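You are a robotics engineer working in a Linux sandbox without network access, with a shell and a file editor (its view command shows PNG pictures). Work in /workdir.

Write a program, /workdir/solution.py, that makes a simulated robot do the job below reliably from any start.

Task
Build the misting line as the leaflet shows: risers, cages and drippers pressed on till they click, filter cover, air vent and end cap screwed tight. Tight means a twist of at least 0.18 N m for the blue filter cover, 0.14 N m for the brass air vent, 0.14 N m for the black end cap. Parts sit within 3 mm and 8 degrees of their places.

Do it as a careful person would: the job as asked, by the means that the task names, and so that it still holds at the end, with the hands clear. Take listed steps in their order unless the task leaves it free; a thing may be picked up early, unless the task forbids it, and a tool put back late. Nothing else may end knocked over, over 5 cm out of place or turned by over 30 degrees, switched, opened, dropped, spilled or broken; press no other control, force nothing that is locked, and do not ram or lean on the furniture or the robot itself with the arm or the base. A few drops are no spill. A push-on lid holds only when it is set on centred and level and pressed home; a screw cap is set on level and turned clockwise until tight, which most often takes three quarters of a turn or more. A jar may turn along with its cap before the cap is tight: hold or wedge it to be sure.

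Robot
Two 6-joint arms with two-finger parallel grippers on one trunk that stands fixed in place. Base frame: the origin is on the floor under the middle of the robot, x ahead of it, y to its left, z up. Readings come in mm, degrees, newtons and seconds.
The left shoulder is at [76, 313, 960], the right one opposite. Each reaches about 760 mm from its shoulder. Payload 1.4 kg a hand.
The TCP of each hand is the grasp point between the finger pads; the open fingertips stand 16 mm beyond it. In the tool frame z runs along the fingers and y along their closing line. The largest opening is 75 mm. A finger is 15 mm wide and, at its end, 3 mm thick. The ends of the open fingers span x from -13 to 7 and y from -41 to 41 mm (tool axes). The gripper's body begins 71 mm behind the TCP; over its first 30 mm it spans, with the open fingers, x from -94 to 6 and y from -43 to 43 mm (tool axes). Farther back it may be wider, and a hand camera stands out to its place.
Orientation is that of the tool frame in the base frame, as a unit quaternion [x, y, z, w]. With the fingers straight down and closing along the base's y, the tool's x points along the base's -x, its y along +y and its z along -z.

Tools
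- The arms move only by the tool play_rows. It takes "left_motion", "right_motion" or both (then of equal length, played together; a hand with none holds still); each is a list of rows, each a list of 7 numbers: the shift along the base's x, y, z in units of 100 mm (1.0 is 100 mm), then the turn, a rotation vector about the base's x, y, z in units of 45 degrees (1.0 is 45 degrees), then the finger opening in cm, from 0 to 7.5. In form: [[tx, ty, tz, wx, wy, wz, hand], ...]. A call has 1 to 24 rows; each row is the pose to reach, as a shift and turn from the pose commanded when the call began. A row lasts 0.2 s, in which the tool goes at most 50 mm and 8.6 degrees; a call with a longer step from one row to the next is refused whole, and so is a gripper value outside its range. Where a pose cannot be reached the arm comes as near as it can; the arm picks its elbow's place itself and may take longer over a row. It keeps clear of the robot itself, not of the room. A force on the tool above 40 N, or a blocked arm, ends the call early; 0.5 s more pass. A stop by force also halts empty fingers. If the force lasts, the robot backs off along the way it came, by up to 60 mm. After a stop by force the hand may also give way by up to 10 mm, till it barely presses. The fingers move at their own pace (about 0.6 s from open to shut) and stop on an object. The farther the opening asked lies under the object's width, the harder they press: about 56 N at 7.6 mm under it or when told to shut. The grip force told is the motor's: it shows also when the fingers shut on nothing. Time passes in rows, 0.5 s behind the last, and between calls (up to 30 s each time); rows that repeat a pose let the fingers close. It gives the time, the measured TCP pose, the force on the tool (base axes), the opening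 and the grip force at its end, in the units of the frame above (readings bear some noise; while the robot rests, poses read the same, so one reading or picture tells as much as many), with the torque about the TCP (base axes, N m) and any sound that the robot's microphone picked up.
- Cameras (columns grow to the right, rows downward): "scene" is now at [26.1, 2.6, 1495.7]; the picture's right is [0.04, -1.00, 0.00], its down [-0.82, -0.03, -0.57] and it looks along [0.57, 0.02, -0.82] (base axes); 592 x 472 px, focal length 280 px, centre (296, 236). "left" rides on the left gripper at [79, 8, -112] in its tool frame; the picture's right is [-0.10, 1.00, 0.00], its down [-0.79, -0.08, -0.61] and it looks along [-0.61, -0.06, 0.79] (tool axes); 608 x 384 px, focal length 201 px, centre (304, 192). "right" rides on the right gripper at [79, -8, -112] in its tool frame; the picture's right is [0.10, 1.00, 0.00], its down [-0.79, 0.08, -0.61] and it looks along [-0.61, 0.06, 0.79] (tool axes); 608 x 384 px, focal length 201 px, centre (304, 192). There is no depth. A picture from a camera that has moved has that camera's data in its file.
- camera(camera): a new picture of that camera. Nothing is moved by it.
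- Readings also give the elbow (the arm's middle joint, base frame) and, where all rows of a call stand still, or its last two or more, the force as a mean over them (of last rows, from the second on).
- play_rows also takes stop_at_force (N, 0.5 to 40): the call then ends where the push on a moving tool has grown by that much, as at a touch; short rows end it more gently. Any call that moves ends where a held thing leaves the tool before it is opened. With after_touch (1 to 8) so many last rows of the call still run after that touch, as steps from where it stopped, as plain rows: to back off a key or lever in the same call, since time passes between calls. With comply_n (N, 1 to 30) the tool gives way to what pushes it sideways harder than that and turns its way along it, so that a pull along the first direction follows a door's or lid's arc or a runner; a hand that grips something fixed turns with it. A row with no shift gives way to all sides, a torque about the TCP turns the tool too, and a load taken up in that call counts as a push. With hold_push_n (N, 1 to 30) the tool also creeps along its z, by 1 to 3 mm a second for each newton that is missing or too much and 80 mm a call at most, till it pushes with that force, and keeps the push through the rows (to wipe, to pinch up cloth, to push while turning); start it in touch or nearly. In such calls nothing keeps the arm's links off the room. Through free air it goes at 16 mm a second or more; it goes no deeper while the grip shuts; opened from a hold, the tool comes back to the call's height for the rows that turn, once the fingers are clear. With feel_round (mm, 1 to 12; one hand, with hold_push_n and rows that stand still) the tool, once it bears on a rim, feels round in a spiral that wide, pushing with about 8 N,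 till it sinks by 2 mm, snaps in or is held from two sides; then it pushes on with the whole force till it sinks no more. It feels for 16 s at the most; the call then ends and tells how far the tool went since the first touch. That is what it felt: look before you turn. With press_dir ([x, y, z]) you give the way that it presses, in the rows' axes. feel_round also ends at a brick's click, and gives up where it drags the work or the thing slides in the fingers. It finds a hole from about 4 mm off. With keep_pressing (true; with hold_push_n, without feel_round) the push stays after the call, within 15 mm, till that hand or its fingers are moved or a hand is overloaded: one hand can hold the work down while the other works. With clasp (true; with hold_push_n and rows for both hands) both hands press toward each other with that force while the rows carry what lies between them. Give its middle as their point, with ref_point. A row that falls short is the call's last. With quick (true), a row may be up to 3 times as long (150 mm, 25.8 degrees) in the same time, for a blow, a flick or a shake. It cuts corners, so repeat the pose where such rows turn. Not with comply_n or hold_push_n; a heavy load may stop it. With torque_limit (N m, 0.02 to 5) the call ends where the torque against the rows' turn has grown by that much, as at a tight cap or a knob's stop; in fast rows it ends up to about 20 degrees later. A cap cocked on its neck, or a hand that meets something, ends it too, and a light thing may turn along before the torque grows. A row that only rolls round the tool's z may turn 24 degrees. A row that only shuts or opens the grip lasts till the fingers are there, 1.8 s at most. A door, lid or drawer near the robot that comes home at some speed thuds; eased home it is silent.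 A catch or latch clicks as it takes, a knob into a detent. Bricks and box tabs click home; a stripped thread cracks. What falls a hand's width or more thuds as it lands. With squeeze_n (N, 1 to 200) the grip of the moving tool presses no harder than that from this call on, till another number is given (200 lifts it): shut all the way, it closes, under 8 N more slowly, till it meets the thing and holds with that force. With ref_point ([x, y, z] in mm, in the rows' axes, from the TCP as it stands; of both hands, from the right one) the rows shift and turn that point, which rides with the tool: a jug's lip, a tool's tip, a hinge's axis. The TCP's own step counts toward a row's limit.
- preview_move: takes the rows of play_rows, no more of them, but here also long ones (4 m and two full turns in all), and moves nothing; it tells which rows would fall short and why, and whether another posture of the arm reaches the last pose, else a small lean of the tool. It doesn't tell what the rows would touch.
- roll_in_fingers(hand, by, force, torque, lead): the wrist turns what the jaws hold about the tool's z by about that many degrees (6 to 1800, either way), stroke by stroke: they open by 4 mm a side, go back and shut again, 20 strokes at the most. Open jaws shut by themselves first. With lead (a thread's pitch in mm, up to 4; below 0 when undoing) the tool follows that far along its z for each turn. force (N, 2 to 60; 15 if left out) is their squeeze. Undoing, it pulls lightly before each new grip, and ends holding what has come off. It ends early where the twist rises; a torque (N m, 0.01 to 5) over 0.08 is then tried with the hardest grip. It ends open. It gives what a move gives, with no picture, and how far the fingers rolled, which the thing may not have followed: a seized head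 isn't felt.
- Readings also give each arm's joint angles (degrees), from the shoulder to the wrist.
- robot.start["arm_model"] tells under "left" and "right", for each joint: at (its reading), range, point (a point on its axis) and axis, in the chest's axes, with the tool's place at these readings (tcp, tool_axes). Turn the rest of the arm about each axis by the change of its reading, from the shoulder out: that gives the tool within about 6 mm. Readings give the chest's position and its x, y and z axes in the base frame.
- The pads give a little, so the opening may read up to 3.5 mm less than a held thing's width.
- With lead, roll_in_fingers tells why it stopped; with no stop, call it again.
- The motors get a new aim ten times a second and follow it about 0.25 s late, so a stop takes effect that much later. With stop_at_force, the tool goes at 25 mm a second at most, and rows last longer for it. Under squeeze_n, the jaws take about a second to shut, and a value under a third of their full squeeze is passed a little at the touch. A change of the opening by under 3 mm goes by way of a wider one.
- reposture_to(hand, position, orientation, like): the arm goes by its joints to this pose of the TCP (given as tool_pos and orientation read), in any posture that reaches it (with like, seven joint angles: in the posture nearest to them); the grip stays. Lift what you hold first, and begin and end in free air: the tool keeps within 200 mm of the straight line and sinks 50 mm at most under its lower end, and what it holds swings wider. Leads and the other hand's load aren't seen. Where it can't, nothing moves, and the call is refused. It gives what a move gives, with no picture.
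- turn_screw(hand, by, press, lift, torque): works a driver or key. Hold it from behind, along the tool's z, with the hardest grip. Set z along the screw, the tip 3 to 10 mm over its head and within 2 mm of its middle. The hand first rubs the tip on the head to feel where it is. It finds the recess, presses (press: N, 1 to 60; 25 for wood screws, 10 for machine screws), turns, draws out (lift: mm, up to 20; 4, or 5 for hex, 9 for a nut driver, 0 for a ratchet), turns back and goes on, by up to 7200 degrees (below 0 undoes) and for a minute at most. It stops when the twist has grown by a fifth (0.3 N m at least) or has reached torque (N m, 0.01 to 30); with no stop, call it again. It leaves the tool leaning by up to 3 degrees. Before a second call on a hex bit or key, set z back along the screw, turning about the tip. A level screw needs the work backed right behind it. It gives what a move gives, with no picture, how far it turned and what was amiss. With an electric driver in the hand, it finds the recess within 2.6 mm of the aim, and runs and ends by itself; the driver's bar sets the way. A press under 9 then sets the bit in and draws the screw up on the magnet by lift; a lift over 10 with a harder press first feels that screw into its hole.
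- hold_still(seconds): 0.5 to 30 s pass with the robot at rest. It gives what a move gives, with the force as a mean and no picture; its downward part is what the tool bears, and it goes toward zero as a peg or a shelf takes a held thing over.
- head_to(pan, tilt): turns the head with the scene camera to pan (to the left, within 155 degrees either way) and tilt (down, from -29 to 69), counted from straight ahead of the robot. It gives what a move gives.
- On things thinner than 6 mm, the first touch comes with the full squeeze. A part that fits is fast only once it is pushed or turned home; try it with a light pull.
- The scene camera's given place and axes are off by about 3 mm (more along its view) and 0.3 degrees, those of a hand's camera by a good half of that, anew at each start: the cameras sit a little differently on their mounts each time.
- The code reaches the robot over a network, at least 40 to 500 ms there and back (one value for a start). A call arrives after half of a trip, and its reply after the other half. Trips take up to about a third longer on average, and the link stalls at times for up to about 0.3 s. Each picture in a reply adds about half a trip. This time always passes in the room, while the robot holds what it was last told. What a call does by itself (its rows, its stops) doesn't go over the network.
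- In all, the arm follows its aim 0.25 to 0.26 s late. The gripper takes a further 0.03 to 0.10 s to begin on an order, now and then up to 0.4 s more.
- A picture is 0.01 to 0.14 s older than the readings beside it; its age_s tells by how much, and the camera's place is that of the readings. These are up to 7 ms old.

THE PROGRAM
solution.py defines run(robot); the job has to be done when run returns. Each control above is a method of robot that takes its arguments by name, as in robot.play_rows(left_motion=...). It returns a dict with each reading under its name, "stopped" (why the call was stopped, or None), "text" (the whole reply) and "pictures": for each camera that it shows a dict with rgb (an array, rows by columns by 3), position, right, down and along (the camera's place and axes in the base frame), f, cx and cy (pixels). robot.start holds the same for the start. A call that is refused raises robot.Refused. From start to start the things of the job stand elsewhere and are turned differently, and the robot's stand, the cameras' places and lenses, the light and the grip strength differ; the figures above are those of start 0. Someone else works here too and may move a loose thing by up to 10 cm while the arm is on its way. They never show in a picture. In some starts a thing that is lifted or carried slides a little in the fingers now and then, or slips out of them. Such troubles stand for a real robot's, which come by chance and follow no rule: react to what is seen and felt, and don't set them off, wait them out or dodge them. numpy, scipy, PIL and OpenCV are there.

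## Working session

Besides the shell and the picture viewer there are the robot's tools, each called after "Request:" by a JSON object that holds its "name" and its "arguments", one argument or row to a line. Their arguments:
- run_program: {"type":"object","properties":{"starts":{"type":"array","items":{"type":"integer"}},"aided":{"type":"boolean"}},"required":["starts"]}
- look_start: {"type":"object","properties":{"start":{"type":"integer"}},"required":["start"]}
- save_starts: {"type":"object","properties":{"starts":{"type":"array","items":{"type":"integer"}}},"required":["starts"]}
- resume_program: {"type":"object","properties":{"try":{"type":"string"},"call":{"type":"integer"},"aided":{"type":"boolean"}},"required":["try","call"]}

Start 0 reads:
t: 0.0
left_tool_pos: [241.1, 486.5, 984.6]
left_orientation: [0.0, 1.0, 0.01, 0.0]
left_force: [0.3, -0.8, -0.6]
left_torque: [-0.02, 0.02, 0.01]
left_width: 75.0
left_gripper_force: 0.0
left_joint angles: [-39.2, 3.7, 0.0, 99.7, 75.9, 90.8, -39.2]
left_elbow: [89.0, 323.0, 1223.1]
right_tool_pos: [311.7, -118.2, 985.0]
right_orientation: [-0.001, 1.0, 0.004, -0.001]
right_force: [-0.5, -0.1, 0.0]
right_torque: [0.0, 0.02, 0.01]
right_width: 75.0
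right_gripper_force: 0.0
right_joint angles: [31.4, 16.4, 0.0, 84.5, 78.9, 89.6, 31.3]
right_elbow: [141.0, -251.0, 1212.9]
chest position: [0.0, -0.0, 960.1]
chest axes: [[1.0, -0.0004, 0.0], [0.0004, 1.0, 0.0], [0.0, 0.0, 1.0]]
head pan, tilt: [2.1, 55.0]
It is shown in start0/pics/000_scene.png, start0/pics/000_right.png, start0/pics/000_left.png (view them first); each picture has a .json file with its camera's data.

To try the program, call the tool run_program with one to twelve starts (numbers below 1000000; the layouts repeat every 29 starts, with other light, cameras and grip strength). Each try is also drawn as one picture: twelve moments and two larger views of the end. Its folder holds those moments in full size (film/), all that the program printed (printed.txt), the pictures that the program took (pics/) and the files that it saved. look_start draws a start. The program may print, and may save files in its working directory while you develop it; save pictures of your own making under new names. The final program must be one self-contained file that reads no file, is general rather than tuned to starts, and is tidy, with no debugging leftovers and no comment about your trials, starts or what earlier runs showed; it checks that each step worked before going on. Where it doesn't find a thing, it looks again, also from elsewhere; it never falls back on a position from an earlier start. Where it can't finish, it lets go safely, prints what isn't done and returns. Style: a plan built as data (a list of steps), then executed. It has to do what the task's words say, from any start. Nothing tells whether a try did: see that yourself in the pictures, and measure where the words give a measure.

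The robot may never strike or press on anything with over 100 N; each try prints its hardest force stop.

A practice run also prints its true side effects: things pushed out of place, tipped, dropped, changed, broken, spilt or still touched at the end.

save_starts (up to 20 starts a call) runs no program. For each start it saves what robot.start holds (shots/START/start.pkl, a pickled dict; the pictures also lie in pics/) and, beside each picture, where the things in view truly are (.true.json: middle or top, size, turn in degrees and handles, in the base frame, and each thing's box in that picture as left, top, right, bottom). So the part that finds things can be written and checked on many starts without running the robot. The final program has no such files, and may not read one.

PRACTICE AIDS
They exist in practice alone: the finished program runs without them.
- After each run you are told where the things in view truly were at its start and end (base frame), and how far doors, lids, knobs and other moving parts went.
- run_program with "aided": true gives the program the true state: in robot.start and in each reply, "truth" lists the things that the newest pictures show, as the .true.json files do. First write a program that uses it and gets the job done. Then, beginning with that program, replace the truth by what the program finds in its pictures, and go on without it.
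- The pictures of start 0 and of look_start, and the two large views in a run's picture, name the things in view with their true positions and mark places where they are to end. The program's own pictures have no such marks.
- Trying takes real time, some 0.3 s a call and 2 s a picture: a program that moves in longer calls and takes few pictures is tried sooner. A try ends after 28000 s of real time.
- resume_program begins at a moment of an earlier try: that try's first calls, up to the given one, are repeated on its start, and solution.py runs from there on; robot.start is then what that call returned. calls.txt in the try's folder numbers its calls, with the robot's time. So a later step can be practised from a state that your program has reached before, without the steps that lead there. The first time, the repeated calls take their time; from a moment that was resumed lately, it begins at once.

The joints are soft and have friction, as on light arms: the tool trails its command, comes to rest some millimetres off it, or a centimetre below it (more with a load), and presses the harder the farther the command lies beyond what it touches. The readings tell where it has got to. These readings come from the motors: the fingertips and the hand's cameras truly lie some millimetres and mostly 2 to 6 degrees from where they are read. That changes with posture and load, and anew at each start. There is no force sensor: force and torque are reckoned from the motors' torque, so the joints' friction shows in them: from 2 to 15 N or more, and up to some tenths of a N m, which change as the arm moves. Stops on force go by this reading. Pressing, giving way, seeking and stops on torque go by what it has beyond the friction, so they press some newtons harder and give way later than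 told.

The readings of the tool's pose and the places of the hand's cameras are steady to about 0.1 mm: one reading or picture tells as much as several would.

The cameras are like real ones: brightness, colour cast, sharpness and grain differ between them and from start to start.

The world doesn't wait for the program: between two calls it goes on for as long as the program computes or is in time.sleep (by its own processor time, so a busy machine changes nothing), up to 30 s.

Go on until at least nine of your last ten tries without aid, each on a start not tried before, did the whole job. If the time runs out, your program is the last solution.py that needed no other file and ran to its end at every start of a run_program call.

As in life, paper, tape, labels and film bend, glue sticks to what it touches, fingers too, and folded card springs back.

```bash
cd /workdir; ls -laR . | head -50; nproc; free -g; python3 -V; python3 -c "import cv2, scipy, numpy; print(cv2.__version__, scipy.__version__, numpy.__version__)"; pip list 2>/dev/null
```

```text
.:
total 16
drwxr-xr-x  4 agent agent 4096 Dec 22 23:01 .
drwxr-xr-x 22 root  root  4096 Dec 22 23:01 ..
drwxr-xr-x  2 agent agent 4096 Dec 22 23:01 pics
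drwxr-xr-x  3 agent agent 4096 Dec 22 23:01 start0

./pics:
total 8
drwxr-xr-x 2 agent agent 4096 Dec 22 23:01 .
drwxr-xr-x 4 agent agent 4096 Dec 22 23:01 ..

./start0:
total 12
drwxr-xr-x 3 agent agent 4096 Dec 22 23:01 .
drwxr-xr-x 4 agent agent 4096 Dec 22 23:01 ..
drwxr-xr-x 2 agent agent 4096 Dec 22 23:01 pics

./start0/pics:
total 1120
drwxr-xr-x 2 agent agent   4096 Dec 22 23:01 .
drwxr-xr-x 3 agent agent   4096 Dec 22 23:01 ..
-rw-r--r-- 1 agent agent    194 Jan  1  1970 000_left.json
-rw-r--r-- 1 agent agent 330732 Jan  1  1970 000_left.png
-rw-r--r-- 1 agent agent    196 Jan  1  1970 000_right.json
-rw-r--r-- 1 agent agent 408944 Jan  1  1970 000_right.png
-rw-r--r-- 1 agent agent    192 Jan  1  1970 000_scene.json
-rw-r--r-- 1 agent agent 383926 Jan  1  1970 000_scene.png
2
               total        used        free      shared  buff/cache   available
Mem:               3           0           3           0           0           3
Swap:              0           0           0
Python 3.13.15
4.12.0 1.16.1 2.3.5
```

View /workdir/start0/pics/000_scene.png

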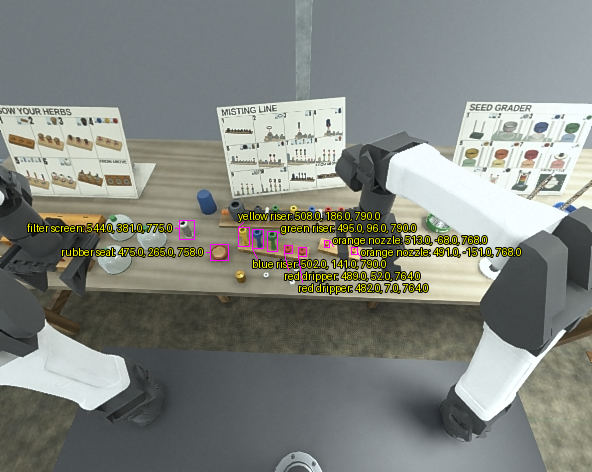

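View /workdir/start0/pics/000_right.png

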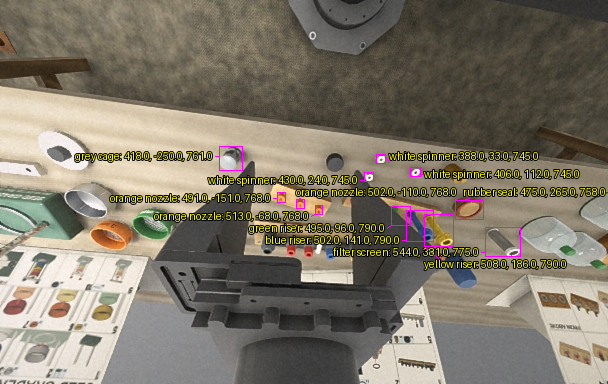

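View /workdir/start0/pics/000_left.png

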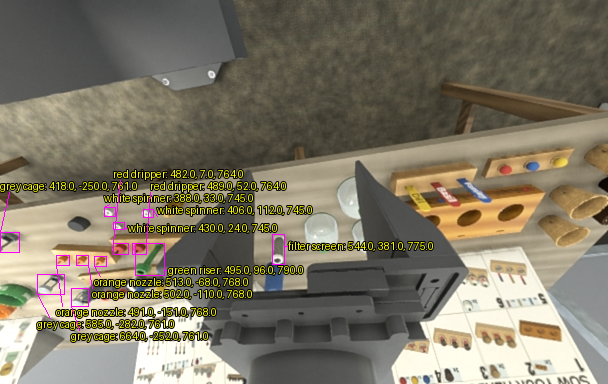

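Request:
{"name": "save_starts", "arguments": {
  "starts": [0,1,2,3,4,5,6,7,8,9]
}}

```text
shots/0: start.pkl, pics/000_scene.true.json, pics/000_right.true.json, pics/000_left.true.json
shots/1: start.pkl, pics/000_scene.true.json, pics/000_right.true.json, pics/000_left.true.json
shots/2: start.pkl, pics/000_scene.true.json, pics/000_right.true.json, pics/000_left.true.json
shots/3: start.pkl, pics/000_scene.true.json, pics/000_right.true.json, pics/000_left.true.json
shots/4: start.pkl, pics/000_scene.true.json, pics/000_right.true.json, pics/000_left.true.json
shots/5: start.pkl, pics/000_scene.true.json, pics/000_right.true.json, pics/000_left.true.json
shots/6: start.pkl, pics/000_scene.true.json, pics/000_right.true.json, pics/000_left.true.json
shots/7: start.pkl, pics/000_scene.true.json, pics/000_right.true.json, pics/000_left.true.json
shots/8: start.pkl, pics/000_scene.true.json, pics/000_right.true.json, pics/000_left.true.json
shots/9: start.pkl, pics/000_scene.true.json, pics/000_right.true.json, pics/000_left.true.json
```

Request:
{"name": "look_start", "arguments": {
  "start": 1
}}

```text
t: 0.0
left_tool_pos: [246.9, 480.8, 1023.5]
left_orientation: [-0.002, 1.0, 0.008, -0.001]
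left_force: [-0.2, -0.5, 0.2]
left_torque: [0.01, 0.04, 0.01]
left_width: 75.0
left_gripper_force: 0.0
left_joint angles: [-37.7, 4.9, 0.0, 89.6, 85.1, 90.8, -37.5]
left_elbow: [94.0, 326.0, 1223.0]
right_tool_pos: [274.2, -443.8, 983.8]
right_orientation: [0.002, 1.0, -0.009, 0.0]
right_force: [0.5, 0.0, -0.9]
right_torque: [0.01, -0.01, 0.02]
right_width: 75.0
right_gripper_force: 0.1
right_joint angles: [-28.6, 4.7, 0.0, 98.9, 76.0, 90.9, -28.4]
right_elbow: [96.0, -320.0, 1222.9]
chest position: [0.1, 0.0, 960.0]
chest axes: [[1.0, -0.0004, 0.0], [0.0004, 1.0, 0.0], [0.0, 0.0, 1.0]]
head pan, tilt: [-3.4, 53.1]
pictures: runs/002_start1/pics/000_scene.png, runs/002_start1/pics/000_right.png, runs/002_start1/pics/000_left.png
```

```bash
cd /workdir; ls -R shots/0; cat shots/0/pics/000_scene.true.json; echo; cat shots/0/pics/000_right.true.json; echo; cat shots/0/pics/000_left.true.json; cat start0/pics/*.json; python3 -c "
import pickle
s=pickle.load(open('shots/0/start.pkl','rb'))
for k,v in s.items():
    if k=='pictures':
        for c,p in v.items(): print(c,{a:(b if a!='rgb' else b.shape) for a,b in p.items()})
    else: print(k,':',v)
"
```

```text
shots/0:
pics
start.pkl

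shots/0/pics:
000_left.json
000_left.png
000_left.true.json
000_right.json
000_right.png
000_right.true.json
000_scene.json
000_scene.png
000_scene.true.json
{"time_s": 0.0, "things": [{"name": "orange nozzle", "centre": [513.0, -68.0, 768.0], "size": [16.0, 16.0, 28.0], "yaw": -105.0, "tilt": 0, "foot_top_z": [754.0, 782.0], "box": [324, 240, 329, 247]}, {"name": "white spinner", "centre": [406.0, 112.0, 745.0], "size": [16.0, 15.0, 10.0], "yaw": -91.0, "tilt": 0, "foot_top_z": [740.0, 750.0]}, {"name": "orange nozzle", "centre": [502.0, -110.0, 768.0], "size": [16.0, 16.0, 28.0], "yaw": -105.0, "tilt": 0, "foot_top_z": [754.0, 782.0]}, {"name": "white spinner", "centre": [388.0, 33.0, 745.0], "size": [16.0, 15.0, 10.0], "yaw": -104.0, "tilt": 0, "foot_top_z": [740.0, 750.0]}, {"name": "orange nozzle", "centre": [491.0, -151.0, 768.0], "size": [16.0, 16.0, 28.0], "yaw": -105.0, "tilt": 0, "foot_top_z": [754.0, 782.0], "box": [351, 247, 357, 254]}, {"name": "white spinner", "centre": [430.0, 24.0, 745.0], "size": [16.0, 15.0, 10.0], "yaw": -83.0, "tilt": 0, "foot_top_z": [740.0, 750.0]}, {"name": "filter screen", "centre": [544.0, 381.0, 775.0], "size": [25.0, 25.0, 70.0], "yaw": -108.0, "tilt": 0, "foot_top_z": [740.0, 810.0], "box": [179, 220, 194, 239]}, {"name": "rubber seal", "centre": [475.0, 265.0, 758.0], "size": [54.0, 54.0, 5.0], "yaw": -81.0, "tilt": 0, "foot_top_z": [756.0, 761.0], "box": [210, 244, 228, 260]}, {"name": "green riser", "centre": [495.0, 96.0, 790.0], "size": [30.0, 30.0, 88.0], "yaw": -98.0, "tilt": 0, "foot_top_z": [746.0, 834.0], "box": [267, 231, 277, 251]}, {"name": "grey cage", "centre": [418.0, -250.0, 761.0], "size": [30.0, 30.0, 43.0], "yaw": -77.0, "tilt": 0, "foot_top_z": [740.0, 783.0]}, {"name": "yellow riser", "centre": [508.0, 186.0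, 790.0], "size": [30.0, 30.0, 88.0], "yaw": -98.0, "tilt": 0, "foot_top_z": [746.0, 834.0], "box": [238, 227, 249, 246]}, {"name": "grey cage", "centre": [585.0, -282.0, 761.0], "size": [30.0, 30.0, 43.0], "yaw": -56.0, "tilt": 0, "foot_top_z": [740.0, 783.0]}, {"name": "blue riser", "centre": [502.0, 141.0, 790.0], "size": [30.0, 30.0, 88.0], "yaw": -98.0, "tilt": 0, "foot_top_z": [746.0, 834.0], "box": [252, 229, 263, 248]}, {"name": "grey cage", "centre": [664.0, -252.0, 761.0], "size": [30.0, 30.0, 43.0], "yaw": -77.0, "tilt": 0, "foot_top_z": [740.0, 783.0]}, {"name": "red dripper", "centre": [489.0, 52.0, 764.0], "size": [24.0, 24.0, 36.0], "yaw": -98.0, "tilt": 0, "foot_top_z": [746.0, 782.0], "box": [284, 245, 292, 253]}, {"name": "red dripper", "centre": [482.0, 7.0, 764.0], "size": [24.0, 24.0, 36.0], "yaw": -98.0, "tilt": 0, "foot_top_z": [746.0, 782.0], "box": [298, 247, 306, 256]}]}
{"time_s": 0.0, "things": [{"name": "orange nozzle", "centre": [513.0, -68.0, 768.0], "size": [16.0, 16.0, 28.0], "yaw": -105.0, "tilt": 0, "foot_top_z": [754.0, 782.0], "box": [315, 205, 322, 214]}, {"name": "white spinner", "centre": [406.0, 112.0, 745.0], "size": [16.0, 15.0, 10.0], "yaw": -91.0, "tilt": 0, "foot_top_z": [740.0, 750.0], "box": [410, 167, 420, 176]}, {"name": "orange nozzle", "centre": [502.0, -110.0, 768.0], "size": [16.0, 16.0, 28.0], "yaw": -105.0, "tilt": 0, "foot_top_z": [754.0, 782.0], "box": [296, 199, 304, 208]}, {"name": "white spinner", "centre": [388.0, 33.0, 745.0], "size": [16.0, 15.0, 10.0], "yaw": -104.0, "tilt": 0, "foot_top_z": [740.0, 750.0], "box": [376, 154, 385, 163]}, {"name": "orange nozzle", "centre": [491.0, -151.0, 768.0], "size": [16.0, 16.0, 28.0], "yaw": -105.0, "tilt": 0, "foot_top_z": [754.0, 782.0], "box": [277, 192, 285, 202]},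 {"name": "white spinner", "centre": [430.0, 24.0, 745.0], "size": [16.0, 15.0, 10.0], "yaw": -83.0, "tilt": 0, "foot_top_z": [740.0, 750.0], "box": [364, 172, 373, 181]}, {"name": "filter screen", "centre": [544.0, 381.0, 775.0], "size": [25.0, 25.0, 70.0], "yaw": -108.0, "tilt": 0, "foot_top_z": [740.0, 810.0], "box": [485, 227, 520, 256]}, {"name": "rubber seal", "centre": [475.0, 265.0, 758.0], "size": [54.0, 54.0, 5.0], "yaw": -81.0, "tilt": 0, "foot_top_z": [756.0, 761.0], "box": [455, 200, 483, 219]}, {"name": "green riser", "centre": [495.0, 96.0, 790.0], "size": [30.0, 30.0, 88.0], "yaw": -98.0, "tilt": 0, "foot_top_z": [746.0, 834.0], "box": [391, 206, 410, 225]}, {"name": "grey cage", "centre": [418.0, -250.0, 761.0], "size": [30.0, 30.0, 43.0], "yaw": -77.0, "tilt": 0, "foot_top_z": [740.0, 783.0], "box": [219, 146, 242, 170]}, {"name": "yellow riser", "centre": [508.0, 186.0, 790.0], "size": [30.0, 30.0, 88.0], "yaw": -98.0, "tilt": 0, "foot_top_z": [746.0, 834.0], "box": [424, 214, 453, 246]}, {"name": "grey cage", "centre": [585.0, -282.0, 761.0], "size": [30.0, 30.0, 43.0], "yaw": -56.0, "tilt": 0, "foot_top_z": [740.0, 783.0]}, {"name": "blue riser", "centre": [502.0, 141.0, 790.0], "size": [30.0, 30.0, 88.0], "yaw": -98.0, "tilt": 0, "foot_top_z": [746.0, 834.0], "box": [406, 210, 433, 241]}, {"name": "grey cage", "centre": [664.0, -252.0, 761.0], "size": [30.0, 30.0, 43.0], "yaw": -77.0, "tilt": 0, "foot_top_z": [740.0, 783.0]}, {"name": "red dripper", "centre": [489.0, 52.0, 764.0], "size": [24.0, 24.0, 36.0], "yaw": -98.0, "tilt": 0, "foot_top_z": [746.0, 782.0]}, {"name": "red dripper", "centre": [482.0, 7.0, 764.0], "size": [24.0, 24.0, 36.0], "yaw": -98.0, "tilt": 0, "foot_top_z": [746.0, 782.0]}]}
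{"time_s": 0.0, "things": [{"name": "orange nozzle", "centre": [513.0, -68.0, 768.0], "size": [16.0, 16.0, 28.0], "yaw": -105.0, "tilt": 0, "foot_top_z": [754.0, 782.0], "box": [94, 256, 106, 266]}, {"name": "white spinner", "centre": [406.0, 112.0, 745.0], "size": [16.0, 15.0, 10.0], "yaw": -91.0, "tilt": 0, "foot_top_z": [740.0, 750.0], "box": [143, 209, 153, 217]}, {"name": "orange nozzle", "centre": [502.0, -110.0, 768.0], "size": [16.0, 16.0, 28.0], "yaw": -105.0, "tilt": 0, "foot_top_z": [754.0, 782.0], "box": [76, 255, 88, 265]}, {"name": "white spinner", "centre": [388.0, 33.0, 745.0], "size": [16.0, 15.0, 10.0], "yaw": -104.0, "tilt": 0, "foot_top_z": [740.0, 750.0], "box": [104, 207, 115, 216]}, {"name": "orange nozzle", "centre": [491.0, -151.0, 768.0], "size": [16.0, 16.0, 28.0], "yaw": -105.0, "tilt": 0, "foot_top_z": [754.0, 782.0], "box": [56, 255, 69, 265]}, {"name": "white spinner", "centre": [430.0, 24.0, 745.0], "size": [16.0, 15.0, 10.0], "yaw": -83.0, "tilt": 0, "foot_top_z": [740.0, 750.0], "box": [113, 222, 124, 229]}, {"name": "filter screen", "centre": [544.0, 381.0, 775.0], "size": [25.0, 25.0, 70.0], "yaw": -108.0, "tilt": 0, "foot_top_z": [740.0, 810.0], "box": [272, 234, 284, 264]}, {"name": "rubber seal", "centre": [475.0, 265.0, 758.0], "size": [54.0, 54.0, 5.0], "yaw": -81.0, "tilt": 0, "foot_top_z": [756.0, 761.0]}, {"name": "green riser", "centre": [495.0, 96.0, 790.0], "size": [30.0, 30.0, 88.0], "yaw": -98.0, "tilt": 0, "foot_top_z": [746.0, 834.0], "box": [135, 243, 164, 275]}, {"name": "grey cage", "centre": [418.0, -250.0, 761.0], "size": [30.0, 30.0, 43.0], "yaw": -77.0, "tilt": 0, "foot_top_z": [740.0, 783.0], "box": [0, 232, 19, 252]}, {"name": "yellow riser", "centre": [508.0, 186.0, 790.0], "size": [30.0, 30.0, 88.0], "yaw": -98.0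, "tilt": 0, "foot_top_z": [746.0, 834.0]}, {"name": "grey cage", "centre": [585.0, -282.0, 761.0], "size": [30.0, 30.0, 43.0], "yaw": -56.0, "tilt": 0, "foot_top_z": [740.0, 783.0], "box": [37, 274, 64, 294]}, {"name": "blue riser", "centre": [502.0, 141.0, 790.0], "size": [30.0, 30.0, 88.0], "yaw": -98.0, "tilt": 0, "foot_top_z": [746.0, 834.0]}, {"name": "grey cage", "centre": [664.0, -252.0, 761.0], "size": [30.0, 30.0, 43.0], "yaw": -77.0, "tilt": 0, "foot_top_z": [740.0, 783.0], "box": [71, 288, 88, 306]}, {"name": "red dripper", "centre": [489.0, 52.0, 764.0], "size": [24.0, 24.0, 36.0], "yaw": -98.0, "tilt": 0, "foot_top_z": [746.0, 782.0], "box": [132, 243, 146, 254]}, {"name": "red dripper", "centre": [482.0, 7.0, 764.0], "size": [24.0, 24.0, 36.0], "yaw": -98.0, "tilt": 0, "foot_top_z": [746.0, 782.0], "box": [113, 243, 128, 254]}]}{"position": [161.6, 492.4, 1098.1], "right": [0.0976, 0.9951, 0.0177], "down": [0.7875, -0.0881, 0.61], "along": [0.6086, -0.0456, -0.7922], "f": 201.0, "cx": 304.0, "cy": 192.0, "age_s": 0.02}{"position": [233.0, -127.6, 1097.0], "right": [-0.0991, 0.995, 0.0059], "down": [0.7878, 0.0748, 0.6114], "along": [0.6079, 0.0653, -0.7913], "f": 201.0, "cx": 304.0, "cy": 192.0, "age_s": 0.029}{"position": [26.1, 2.6, 1495.7], "right": [0.0364, -0.9993, 0.0], "down": [-0.8182, -0.0298, -0.5742], "along": [0.5738, 0.0209, -0.8187], "f": 280.3, "cx": 296.0, "cy": 236.0, "age_s": 0.05}stopped : None
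text : t: 0.0
left_tool_pos: [241.1, 486.5, 984.6]
left_orientation: [0.0, 1.0, 0.01, 0.0]
left_force: [0.3, -0.8, -0.6]
left_torque: [-0.02, 0.02, 0.01]
left_width: 75.0
left_gripper_force: 0.0
left_joint angles: [-39.2, 3.7, 0.0, 99.7, 75.9, 90.8, -39.2]
left_elbow: [89.0, 323.0, 1223.1]
right_tool_pos: [311.7, -118.2, 985.0]
right_orientation: [-0.001, 1.0, 0.004, -0.001]
right_force: [-0.5, -0.1, 0.0]
right_torque: [0.0, 0.02, 0.01]
right_width: 75.0
right_gripper_force: 0.0
right_joint angles: [31.4, 16.4, 0.0, 84.5, 78.9, 89.6, 31.3]
right_elbow: [141.0, -251.0, 1212.9]
chest position: [0.0, -0.0, 960.1]
chest axes: [[1.0, -0.0004, 0.0], [0.0004, 1.0, 0.0], [0.0, 0.0, 1.0]]
head pan, tilt: [2.1, 55.0]
t : 0.0
left_tool_pos : [241.1, 486.5, 984.6]
left_orientation : [0.0, 1.0, 0.01, 0.0]
left_force : [0.3, -0.8, -0.6]
left_torque : [-0.02, 0.02, 0.01]
left_width : 75.0
left_gripper_force : 0.0
left_joint angles : [-39.2, 3.7, 0.0, 99.7, 75.9, 90.8, -39.2]
left_elbow : [89.0, 323.0, 1223.1]
right_tool_pos : [311.7, -118.2, 985.0]
right_orientation : [-0.001, 1.0, 0.004, -0.001]
right_force : [-0.5, -0.1, 0.0]
right_torque : [0.0, 0.02, 0.01]
right_width : 75.0
right_gripper_force : 0.0
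right_joint angles : [31.4, 16.4, 0.0, 84.5, 78.9, 89.6, 31.3]
right_elbow : [141.0, -251.0, 1212.9]
chest position : [0.0, -0.0, 960.1]
chest axes : [[1.0, -0.0004, 0.0], [0.0004, 1.0, 0.0], [0.0, 0.0, 1.0]]
head pan, tilt : [2.1, 55.0]
scene {'position': array([  26.1,    2.6, 1495.7]), 'right': array([ 0.0364, -0.9993,  0.    ]), 'down': array([-0.8182, -0.0298, -0.5742]), 'along': array([ 0.5738,  0.0209, -0.8187]), 'f': 280.3, 'cx': 296.0, 'cy': 236.0, 'age_s': 0.05, 'rgb': (472, 592, 3)}
right {'position': array([ 233. , -127.6, 1097. ]), 'right': array([-0.0991,  0.995 ,  0.0059]), 'down': array([0.7878, 0.0748, 0.6114]), 'along': array([ 0.6079,  0.0653, -0.7913]), 'f': 201.0, 'cx': 304.0, 'cy': 192.0, 'age_s': 0.029, 'rgb': (384, 608, 3)}
left {'position': array([ 161.6,  492.4, 1098.1]), 'right': array([0.0976, 0.9951, 0.0177]), 'down': array([ 0.7875, -0.0881,  0.61  ]), 'along': array([ 0.6086, -0.0456, -0.7922]), 'f': 201.0, 'cx': 304.0, 'cy': 192.0, 'age_s': 0.02, 'rgb': (384, 608, 3)}
arm_model : {'left': {'at': [-39.22, 3.74, 0.0, 99.68, 75.94, 90.85, -39.19], 'range': [[-148.0, 173.0], [-88.0, 118.0], [0.0, 0.0], [2.0, 175.0], [-88.0, 88.0], [2.0, 178.0], [-118.0, 118.0]], 'point': [[60.0, 300.0, -40.9], [75.5, 312.6, 0.0], [75.5, 312.6, 0.0], [88.9, 323.5, 263.4], [284.3, 483.0, 264.9], [315.5, 508.5, 191.4], [284.9, 484.2, 155.6]], 'axis': [[0.0, 0.0, -1.0], [-0.6323, 0.7747, 0.0], [0.0, 0.0, 0.0], [-0.6323, 0.7747, 0.0], [-0.6323, 0.7747, 0.0], [0.7746, 0.6323, 0.0111], [0.0008, -0.0184, 0.9998]], 'slides': [False, False, False, False, False, False, False], 'tcp': [240.7, 486.6, 24.7], 'tool_axes': [[-1.0, -0.0006, 0.0008], [-0.0006, 0.9998, 0.0184], [-0.0008, 0.0184, -0.9998]]}, 'right': {'at': [31.44, 16.45, 0.0, 84.54, 78.88, 89.64, 31.31], 'range':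 [[-148.0, 173.0], [-88.0, 118.0], [0.0, 0.0], [2.0, 175.0], [-88.0, 88.0], [2.0, 178.0], [-118.0, 118.0]], 'point': [[60.0, -300.0, -40.9], [77.1, -289.5, 0.0], [77.1, -289.5, 0.0], [140.8, -250.6, 253.2], [355.8, -119.1, 265.4], [389.6, -98.5, 191.5], [355.9, -118.8, 156.1]], 'axis': [[0.0, 0.0, 1.0], [-0.5216, 0.8532, 0.0], [0.0, 0.0, 0.0], [-0.5216, 0.8532, 0.0], [-0.5216, 0.8532, 0.0], [-0.8532, -0.5216, -0.0023], [-0.0013, 0.0065, -1.0]], 'slides': [False, False, False, False, False, False, False], 'tcp': [311.7, -118.1, 25.1], 'tool_axes': [[-1.0, -0.0022, 0.0013], [-0.0022, 1.0, 0.0065], [-0.0013, 0.0065, -1.0]]}}
```

View /workdir/runs/002_start1/pics/000_scene.png

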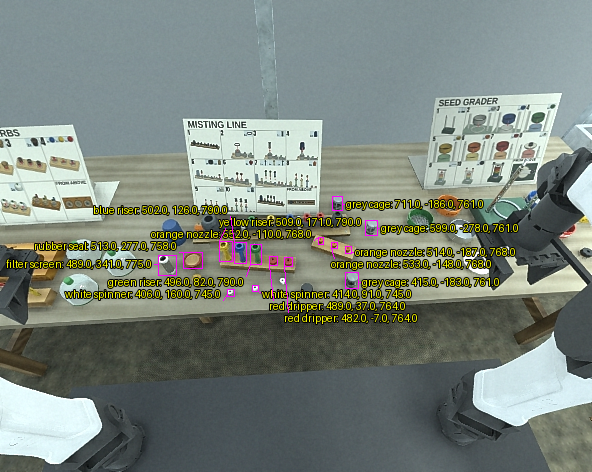

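```bash
cd /workdir; mkdir -p tmp; cat > tmp/crop.py <<'E'
import sys
from PIL import Image
def crop(src,box,scale,out):
    im=Image.open(src).convert('RGB').crop(box)
    im.resize((int(im.width*scale),int(im.height*scale)),Image.LANCZOS).save(out)
if __name__=='__main__':
    a=sys.argv
    crop(a[1],tuple(map(int,a[2:6])),float(a[6]),a[7] if len(a)>7 else '/workdir/tmp/c.png')
E
python3 tmp/crop.py shots/1/pics/000_scene.png 140 110 400 310 5 tmp/a.png; python3 tmp/crop.py shots/0/pics/000_scene.png 160 90 400 300 5 tmp/b.png
```

```text
(no output)
```

View /workdir/tmp/a.png

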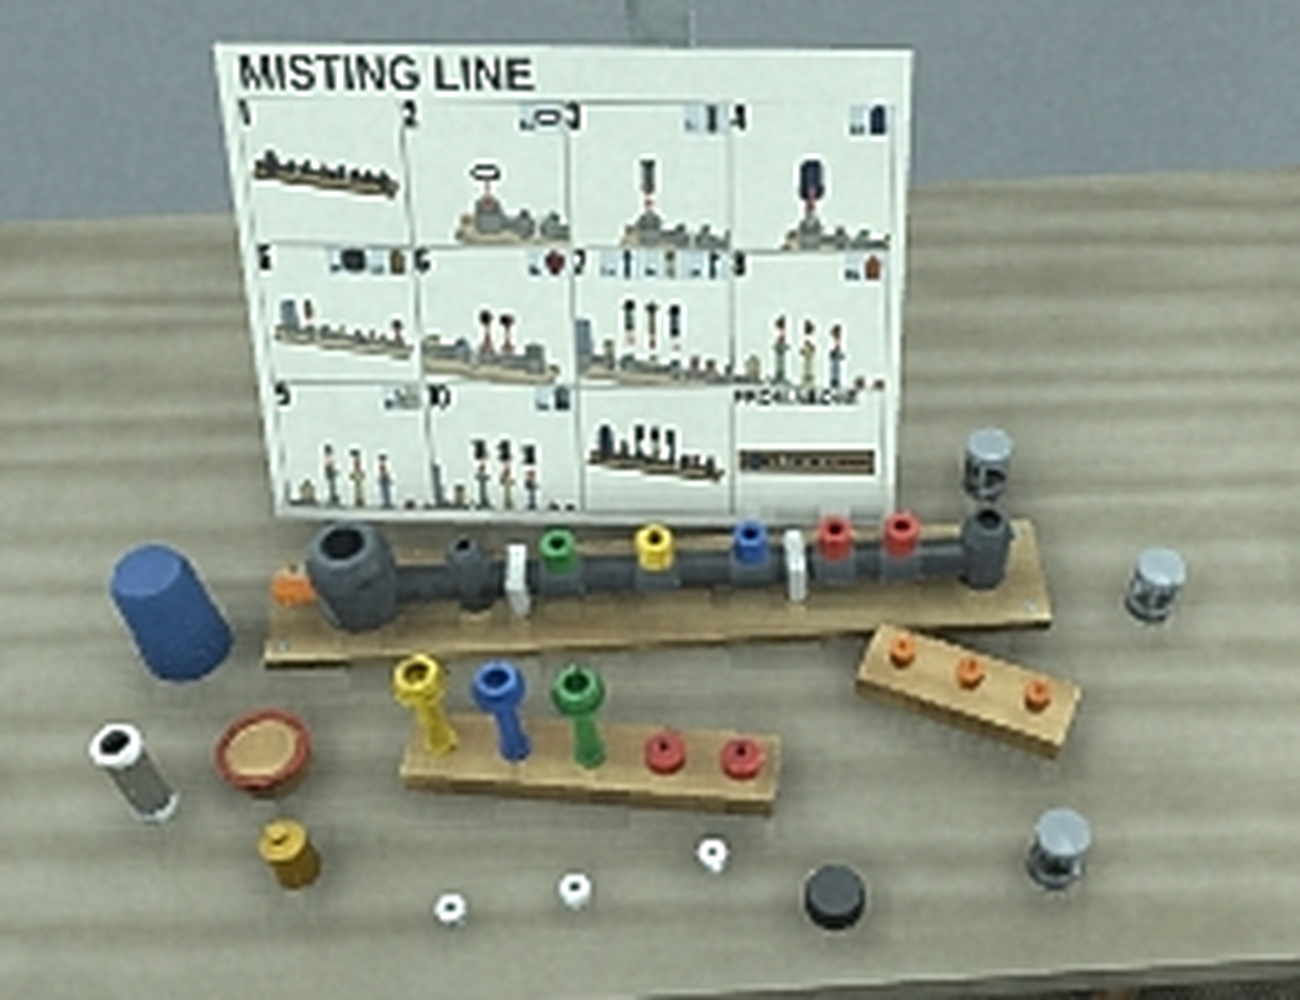

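Request:
{"name": "save_starts", "arguments": {
  "starts": [10,11,12,13,14,15,16,17,18,19,20,21,22,23,24,25,26,27,28]
}}

```text
shots/10: start.pkl, pics/000_scene.true.json, pics/000_right.true.json, pics/000_left.true.json
shots/11: start.pkl, pics/000_scene.true.json, pics/000_right.true.json, pics/000_left.true.json
shots/12: start.pkl, pics/000_scene.true.json, pics/000_right.true.json, pics/000_left.true.json
shots/13: start.pkl, pics/000_scene.true.json, pics/000_right.true.json, pics/000_left.true.json
shots/14: start.pkl, pics/000_scene.true.json, pics/000_right.true.json, pics/000_left.true.json
shots/15: start.pkl, pics/000_scene.true.json, pics/000_right.true.json, pics/000_left.true.json
shots/16: start.pkl, pics/000_scene.true.json, pics/000_right.true.json, pics/000_left.true.json
shots/17: start.pkl, pics/000_scene.true.json, pics/000_right.true.json, pics/000_left.true.json
shots/18: start.pkl, pics/000_scene.true.json, pics/000_right.true.json, pics/000_left.true.json
shots/19: start.pkl, pics/000_scene.true.json, pics/000_right.true.json, pics/000_left.true.json
shots/20: start.pkl, pics/000_scene.true.json, pics/000_right.true.json, pics/000_left.true.json
shots/21: start.pkl, pics/000_scene.true.json, pics/000_right.true.json, pics/000_left.true.json
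shots/22: start.pkl, pics/000_scene.true.json, pics/000_right.true.json, pics/000_left.true.json
shots/23: start.pkl, pics/000_scene.true.json, pics/000_right.true.json, pics/000_left.true.json
shots/24: start.pkl, pics/000_scene.true.json, pics/000_right.true.json, pics/000_left.true.json
shots/25: start.pkl, pics/000_scene.true.json, pics/000_right.true.json, pics/000_left.true.json
shots/26: start.pkl, pics/000_scene.true.json, pics/000_right.true.json, pics/000_left.true.json
shots/27: start.pkl, pics/000_scene.true.json, pics/000_right.true.json, pics/000_left.true.json
shots/28: start.pkl, pics/000_scene.true.json, pics/000_right.true.json, pics/000_left.true.json
```

```bash
cd /workdir; python3 -c "
import json,glob
for s in range(0,10):
    d=json.load(open(f'shots/{s}/pics/000_scene.true.json'))
    print(s,len(d['things']),[k for k in d if k!='things'],sorted(set(t['name'] for t in d['things'])))
from PIL import Image
W=Image.new('RGB',(3*660,3*420))
for i in range(9):
    im=Image.open(f'shots/{i+1}/pics/000_scene.png').crop((130,110,460,320)).resize((660,420),Image.LANCZOS)
    W.paste(im,((i%3)*660,(i//3)*420))
W.save('tmp/a.png')
"
```

```text
0 16 ['time_s'] ['blue riser', 'filter screen', 'green riser', 'grey cage', 'orange nozzle', 'red dripper', 'rubber seal', 'white spinner', 'yellow riser']
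1 16 ['time_s'] ['blue riser', 'filter screen', 'green riser', 'grey cage', 'orange nozzle', 'red dripper', 'rubber seal', 'white spinner', 'yellow riser']
2 16 ['time_s'] ['blue riser', 'filter screen', 'green riser', 'grey cage', 'orange nozzle', 'red dripper', 'rubber seal', 'white spinner', 'yellow riser']
3 16 ['time_s'] ['blue riser', 'filter screen', 'green riser', 'grey cage', 'orange nozzle', 'red dripper', 'rubber seal', 'white spinner', 'yellow riser']
4 16 ['time_s'] ['blue riser', 'filter screen', 'green riser', 'grey cage', 'orange nozzle', 'red dripper', 'rubber seal', 'white spinner', 'yellow riser']
5 16 ['time_s'] ['blue riser', 'filter screen', 'green riser', 'grey cage', 'orange nozzle', 'red dripper', 'rubber seal', 'white spinner', 'yellow riser']
6 16 ['time_s'] ['blue riser', 'filter screen', 'green riser', 'grey cage', 'orange nozzle', 'red dripper', 'rubber seal', 'white spinner', 'yellow riser']
7 16 ['time_s'] ['blue riser', 'filter screen', 'green riser', 'grey cage', 'orange nozzle', 'red dripper', 'rubber seal', 'white spinner', 'yellow riser']
8 16 ['time_s'] ['blue riser', 'filter screen', 'green riser', 'grey cage', 'orange nozzle', 'red dripper', 'rubber seal', 'white spinner', 'yellow riser']
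9 16 ['time_s'] ['blue riser', 'filter screen', 'green riser', 'grey cage', 'orange nozzle', 'red dripper', 'rubber seal', 'white spinner', 'yellow riser']
```

View /workdir/tmp/a.png

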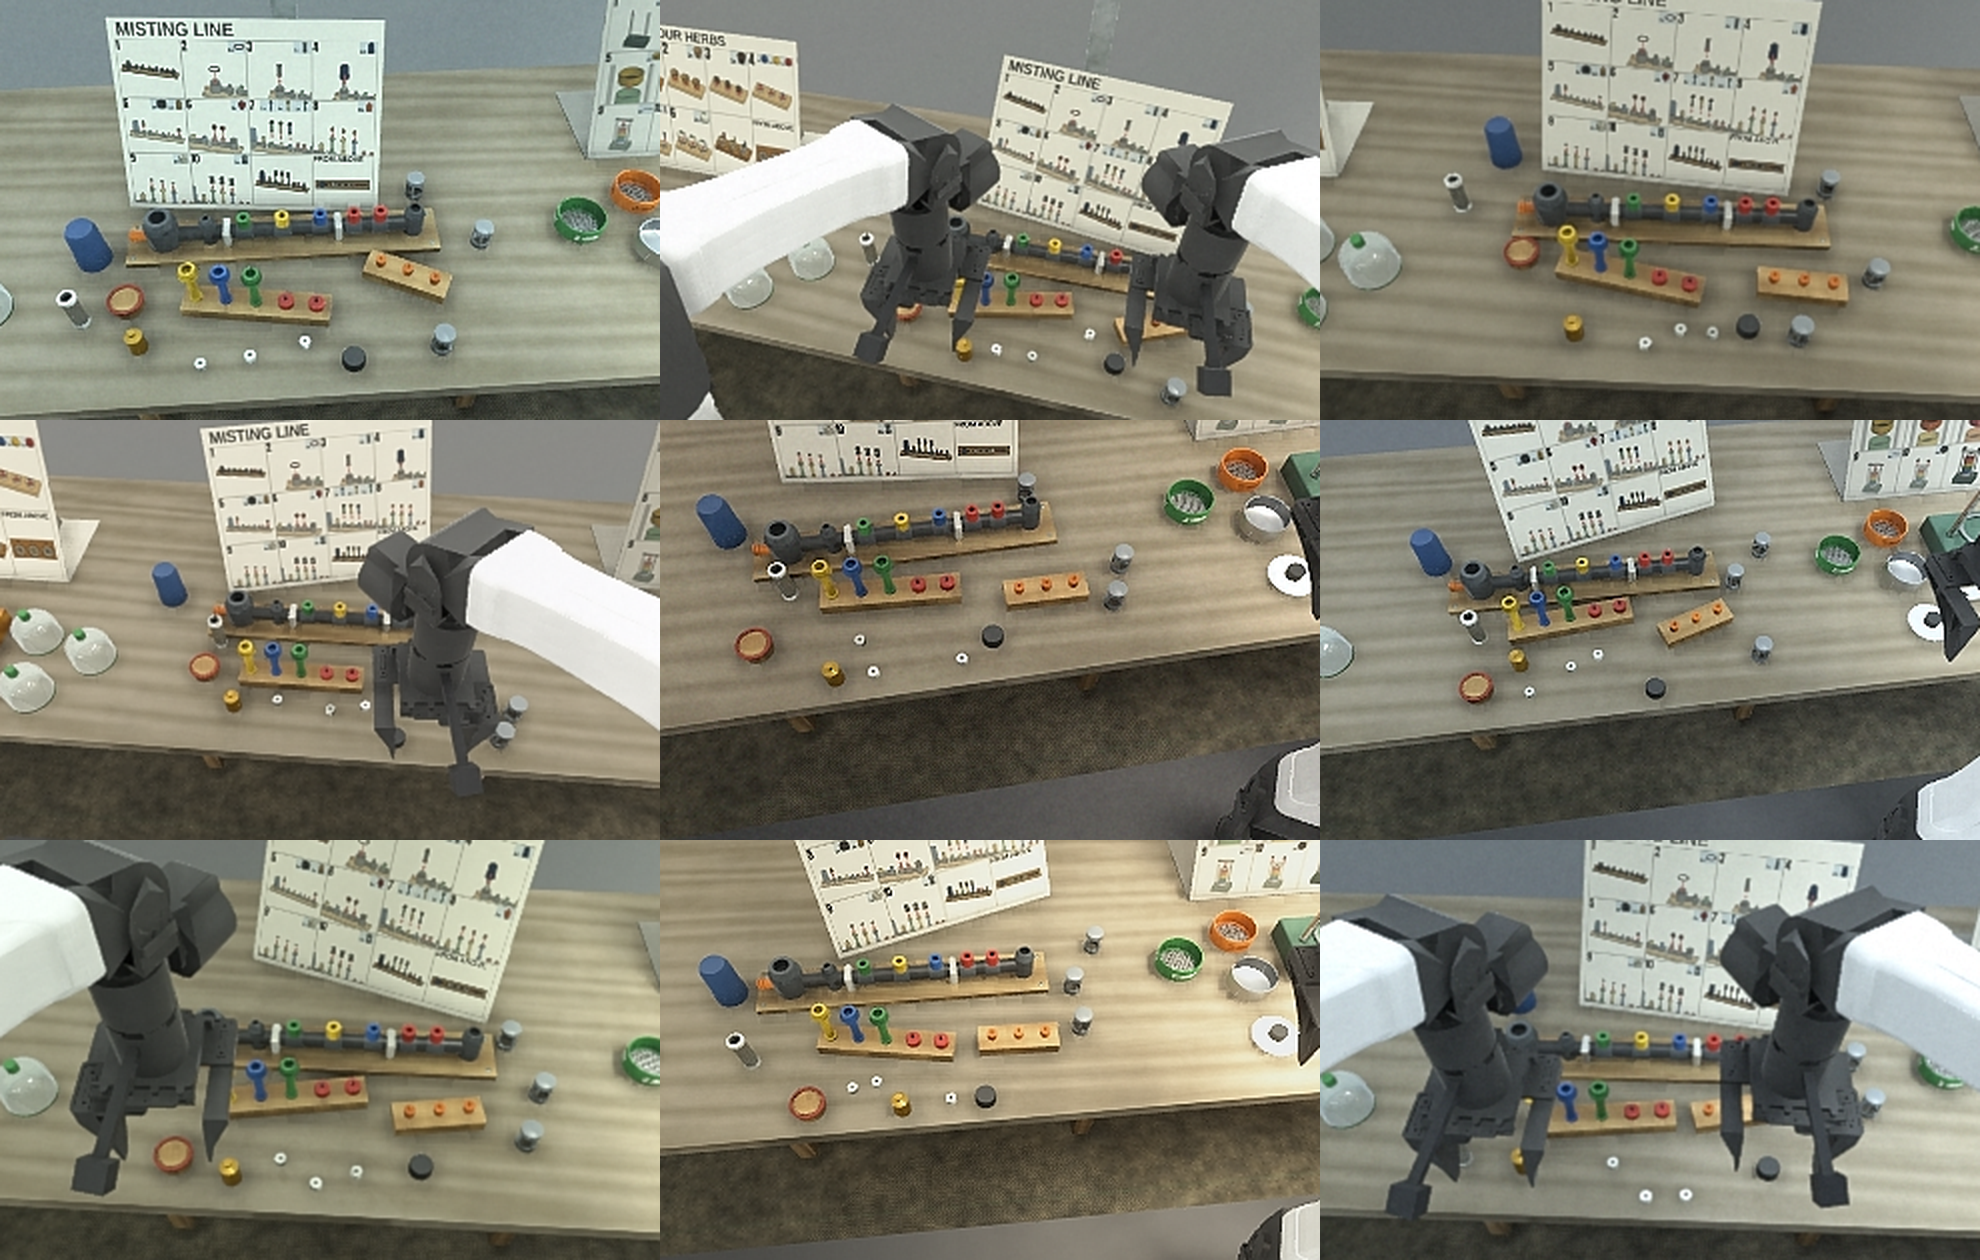

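```bash
cd /workdir; python3 -c "
import json,glob,pickle,numpy as np,collections
D=collections.defaultdict(list)
for s in range(0,29):
    d=json.load(open(f'shots/{s}/pics/000_scene.true.json'))
    st=pickle.load(open(f'shots/{s}/start.pkl','rb'))
    print(s,st['left_tool_pos'],st['right_tool_pos'],st['head pan, tilt'],st['chest position'],st['pictures']['scene']['position'],st['pictures']['scene']['f'],st['pictures']['left']['f'],st['pictures']['right']['f'],len(d['things']))
    for t in d['things']: D[t['name']].append(t['centre']+[t['yaw']]+t['foot_top_z'])
for k,v in D.items():
    v=np.array(v); print(k,len(v),v.min(0),v.max(0))
from PIL import Image
W=Image.new('RGB',(4*495,5*315))
for i in range(19):
    im=Image.open(f'shots/{i+10}/pics/000_scene.png').crop((130,110,460,320)).resize((495,315),Image.LANCZOS)
    W.paste(im,((i%4)*495,(i//4)*315))
W.save('tmp/a.png')
"
```

```text
0 [241.1, 486.5, 984.6] [311.7, -118.2, 985.0] [2.1, 55.0] [0.0, -0.0, 960.1] [  26.1    2.6 1495.7] 280.3 201.0 201.0 16
1 [246.9, 480.8, 1023.5] [274.2, -443.8, 983.8] [-3.4, 53.1] [0.1, 0.0, 960.0] [  28.    -4.5 1498.1] 293.2 201.0 201.0 16
2 [291.6, 163.4, 985.8] [317.2, -108.4, 985.1] [13.4, 50.5] [-0.0, 0.1, 960.0] [  28.4   17.7 1501.4] 245.5 201.0 201.0 16
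3 [261.9, 464.1, 984.1] [263.3, -464.8, 982.9] [2.6, 54.3] [-0.2, 0.0, 959.9] [  26.8    3.2 1496.5] 297.3 201.0 201.0 16
4 [242.8, 485.3, 984.6] [262.9, -74.8, 985.2] [4.5, 56.3] [0.0, 0.1, 959.9] [  24.5    5.5 1494.1] 245.8 201.0 201.0 16
5 [251.4, 476.9, 1020.3] [271.9, -448.3, 981.7] [-9.0, 64.5] [0.1, -0.1, 960.0] [  14.5   -9.6 1484.5] 276.5 201.0 201.0 16
6 [250.1, 477.1, 984.9] [273.4, -449.0, 982.6] [-7.6, 61.5] [-0.0, -0.0, 960.0] [  18.4   -8.5 1487.8] 248.7 201.0 201.0 16
7 [285.7, 171.2, 1018.7] [280.0, -436.5, 1006.2] [3.2, 55.2] [-0.0, -0.0, 960.0] [  25.8    4.  1495.4] 303.5 201.0 201.0 16
8 [230.6, 495.1, 984.1] [286.7, -425.3, 983.3] [-5.0, 62.8] [-0.1, 0.1, 960.0] [  17.2   -5.5 1486.3] 265.5 201.0 201.0 16
9 [289.0, 167.2, 985.8] [311.8, -116.5, 985.0] [2.1, 54.6] [-0.0, 0.2, 960.1] [  26.5    2.6 1496.2] 291.9 201.0 201.0 16
10 [292.0, 162.7, 985.5] [317.9, -103.8, 985.1] [2.0, 55.3] [0.1, 0.1, 960.1] [  25.7    2.5 1495.2] 292.9 201.0 201.0 16
11 [292.6, 162.0, 985.6] [275.1, -444.1, 983.3] [-1.2, 52.5] [-0.0, 0.2, 960.1] [  28.6   -1.6 1498.8] 224.6 201.0 201.0 16
12 [262.3, 461.2, 1023.0] [260.7, -461.8, 982.6] [-6.1, 61.2] [0.0, -0.1, 960.0] [  18.9   -6.9 1488.2] 262.2 201.0 201.0 16
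13 [337.3, 207.8, 986.6] [279.7, -437.6, 1021.2] [4.4, 55.4] [0.1, 0.1, 960.2] [  25.4    5.5 1495.1] 286.5 201.0 201.0 16
14 [251.1, 472.7, 1010.9] [271.6, -452.7, 983.7] [0.3, 46.8] [-0.1, 0.1, 960.1] [3.3800e+01 4.0000e-01 1.5065e+03] 276.0 201.0 201.0 16
15 [250.0, 478.8, 1007.9] [310.6, -120.8, 985.1] [4.7, 55.3] [-0.0, 0.1, 960.0] [  25.5    5.8 1495.2] 235.4 201.0 201.0 16
16 [332.7, 214.0, 985.5] [276.4, -447.0, 983.7] [-4.2, 59.5] [-0.0, 0.2, 960.0] [  21.    -5.  1490.1] 304.0 201.0 201.0 16
17 [288.6, 165.5, 985.4] [274.2, -441.4, 982.4] [2.0, 55.8] [-0.1, 0.2, 960.1] [  25.2    2.5 1494.6] 230.9 201.0 201.0 16
18 [240.8, 486.5, 984.7] [280.4, -439.4, 983.5] [-1.9, 61.0] [0.0, 0.2, 960.2] [  19.5   -2.2 1488.3] 302.5 201.0 201.0 16
19 [242.7, 480.4, 1024.9] [278.5, -442.0, 982.9] [-8.3, 57.2] [-0.1, -0.0, 960.0] [  23.1  -10.  1492.9] 227.4 201.0 201.0 16
20 [246.0, 483.6, 984.3] [278.3, -444.3, 984.8] [7.0, 59.6] [0.1, -0.1, 960.1] [  20.5    8.2 1490. ] 266.1 201.0 201.0 16
21 [310.5, 116.3, 986.2] [301.9, -141.4, 985.0] [-1.8, 58.3] [0.1, 0.0, 960.0] [  22.5   -2.1 1491.5] 234.1 201.0 201.0 16
22 [248.3, 479.7, 985.1] [311.5, -122.1, 985.1] [0.1, 52.1] [0.0, -0.1, 960.0] [2.9000e+01 2.0000e-01 1.4993e+03] 258.8 201.0 201.0 16
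23 [302.6, 137.1, 985.6] [311.0, -120.3, 985.2] [2.6, 54.9] [0.0, 0.1, 959.9] [  26.1    3.3 1495.7] 282.3 201.0 201.0 16
24 [288.4, 168.4, 1029.0] [278.2, -440.2, 1023.0] [-10.3, 45.6] [0.0, 0.0, 960.0] [  33.5  -14.5 1508.2] 221.4 201.0 201.0 16
25 [294.7, 158.9, 986.2] [276.6, -441.2, 1015.3] [9.6, 60.3] [-0.0, -0.1, 959.8] [  19.4   11.1 1489.3] 232.9 201.0 201.0 16
26 [357.8, 218.5, 985.5] [273.2, -444.8, 982.1] [2.5, 53.6] [-0.1, 0.0, 960.0] [  27.5    3.1 1497.4] 272.5 201.0 201.0 16
27 [328.4, 217.4, 985.0] [278.8, -438.8, 982.2] [4.0, 58.6] [-0.0, -0.1, 960.2] [  22.1    4.8 1491.3] 273.4 201.0 201.0 16
28 [279.0, 184.8, 1026.3] [273.2, -444.7, 983.3] [-2.3, 55.2] [-0.0, -0.1, 960.1] [  25.9   -3.  1495.4] 240.9 201.0 201.0 16
orange nozzle 87 [ 440. -250.  768. -116.  754.  782.] [552. -52. 768. -56. 754. 782.]
white spinner 86 [ 331.  -88.  745. -121.  740.  750.] [554. 181. 745. -55. 740. 750.]
filter screen 29 [ 369.  216.  775. -128.  740.  810.] [644. 381. 775. -53. 740. 810.]
rubber seal 29 [ 395.  113.  758. -130.  756.  761.] [549. 287. 758. -65. 756. 761.]
green riser 29 [ 480.   39.  790. -104.  746.  834.] [537. 118. 790. -70. 746. 834.]
grey cage 85 [ 350. -344.  761. -130.  740.  783.] [ 787. -171.  761.  -51.  740.  783.]
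yellow riser 29 [ 463.  128.  790. -104.  746.  834.] [552. 207. 790. -70. 746. 834.]
blue riser 29 [ 472.   83.  790. -104.  746.  834.] [545. 163. 790. -70. 746. 834.]
red dripper 58 [ 481.  -50.  764. -104.  746.  782.] [554.  74. 764. -70. 746. 782.]
blue filter cover 2 [676. 313. 779. -97. 740. 818.] [689. 380. 779. -88. 740. 818.]
brass air vent 1 [414. 158. 762. -61. 740. 784.] [414. 158. 762. -61. 740. 784.]
```

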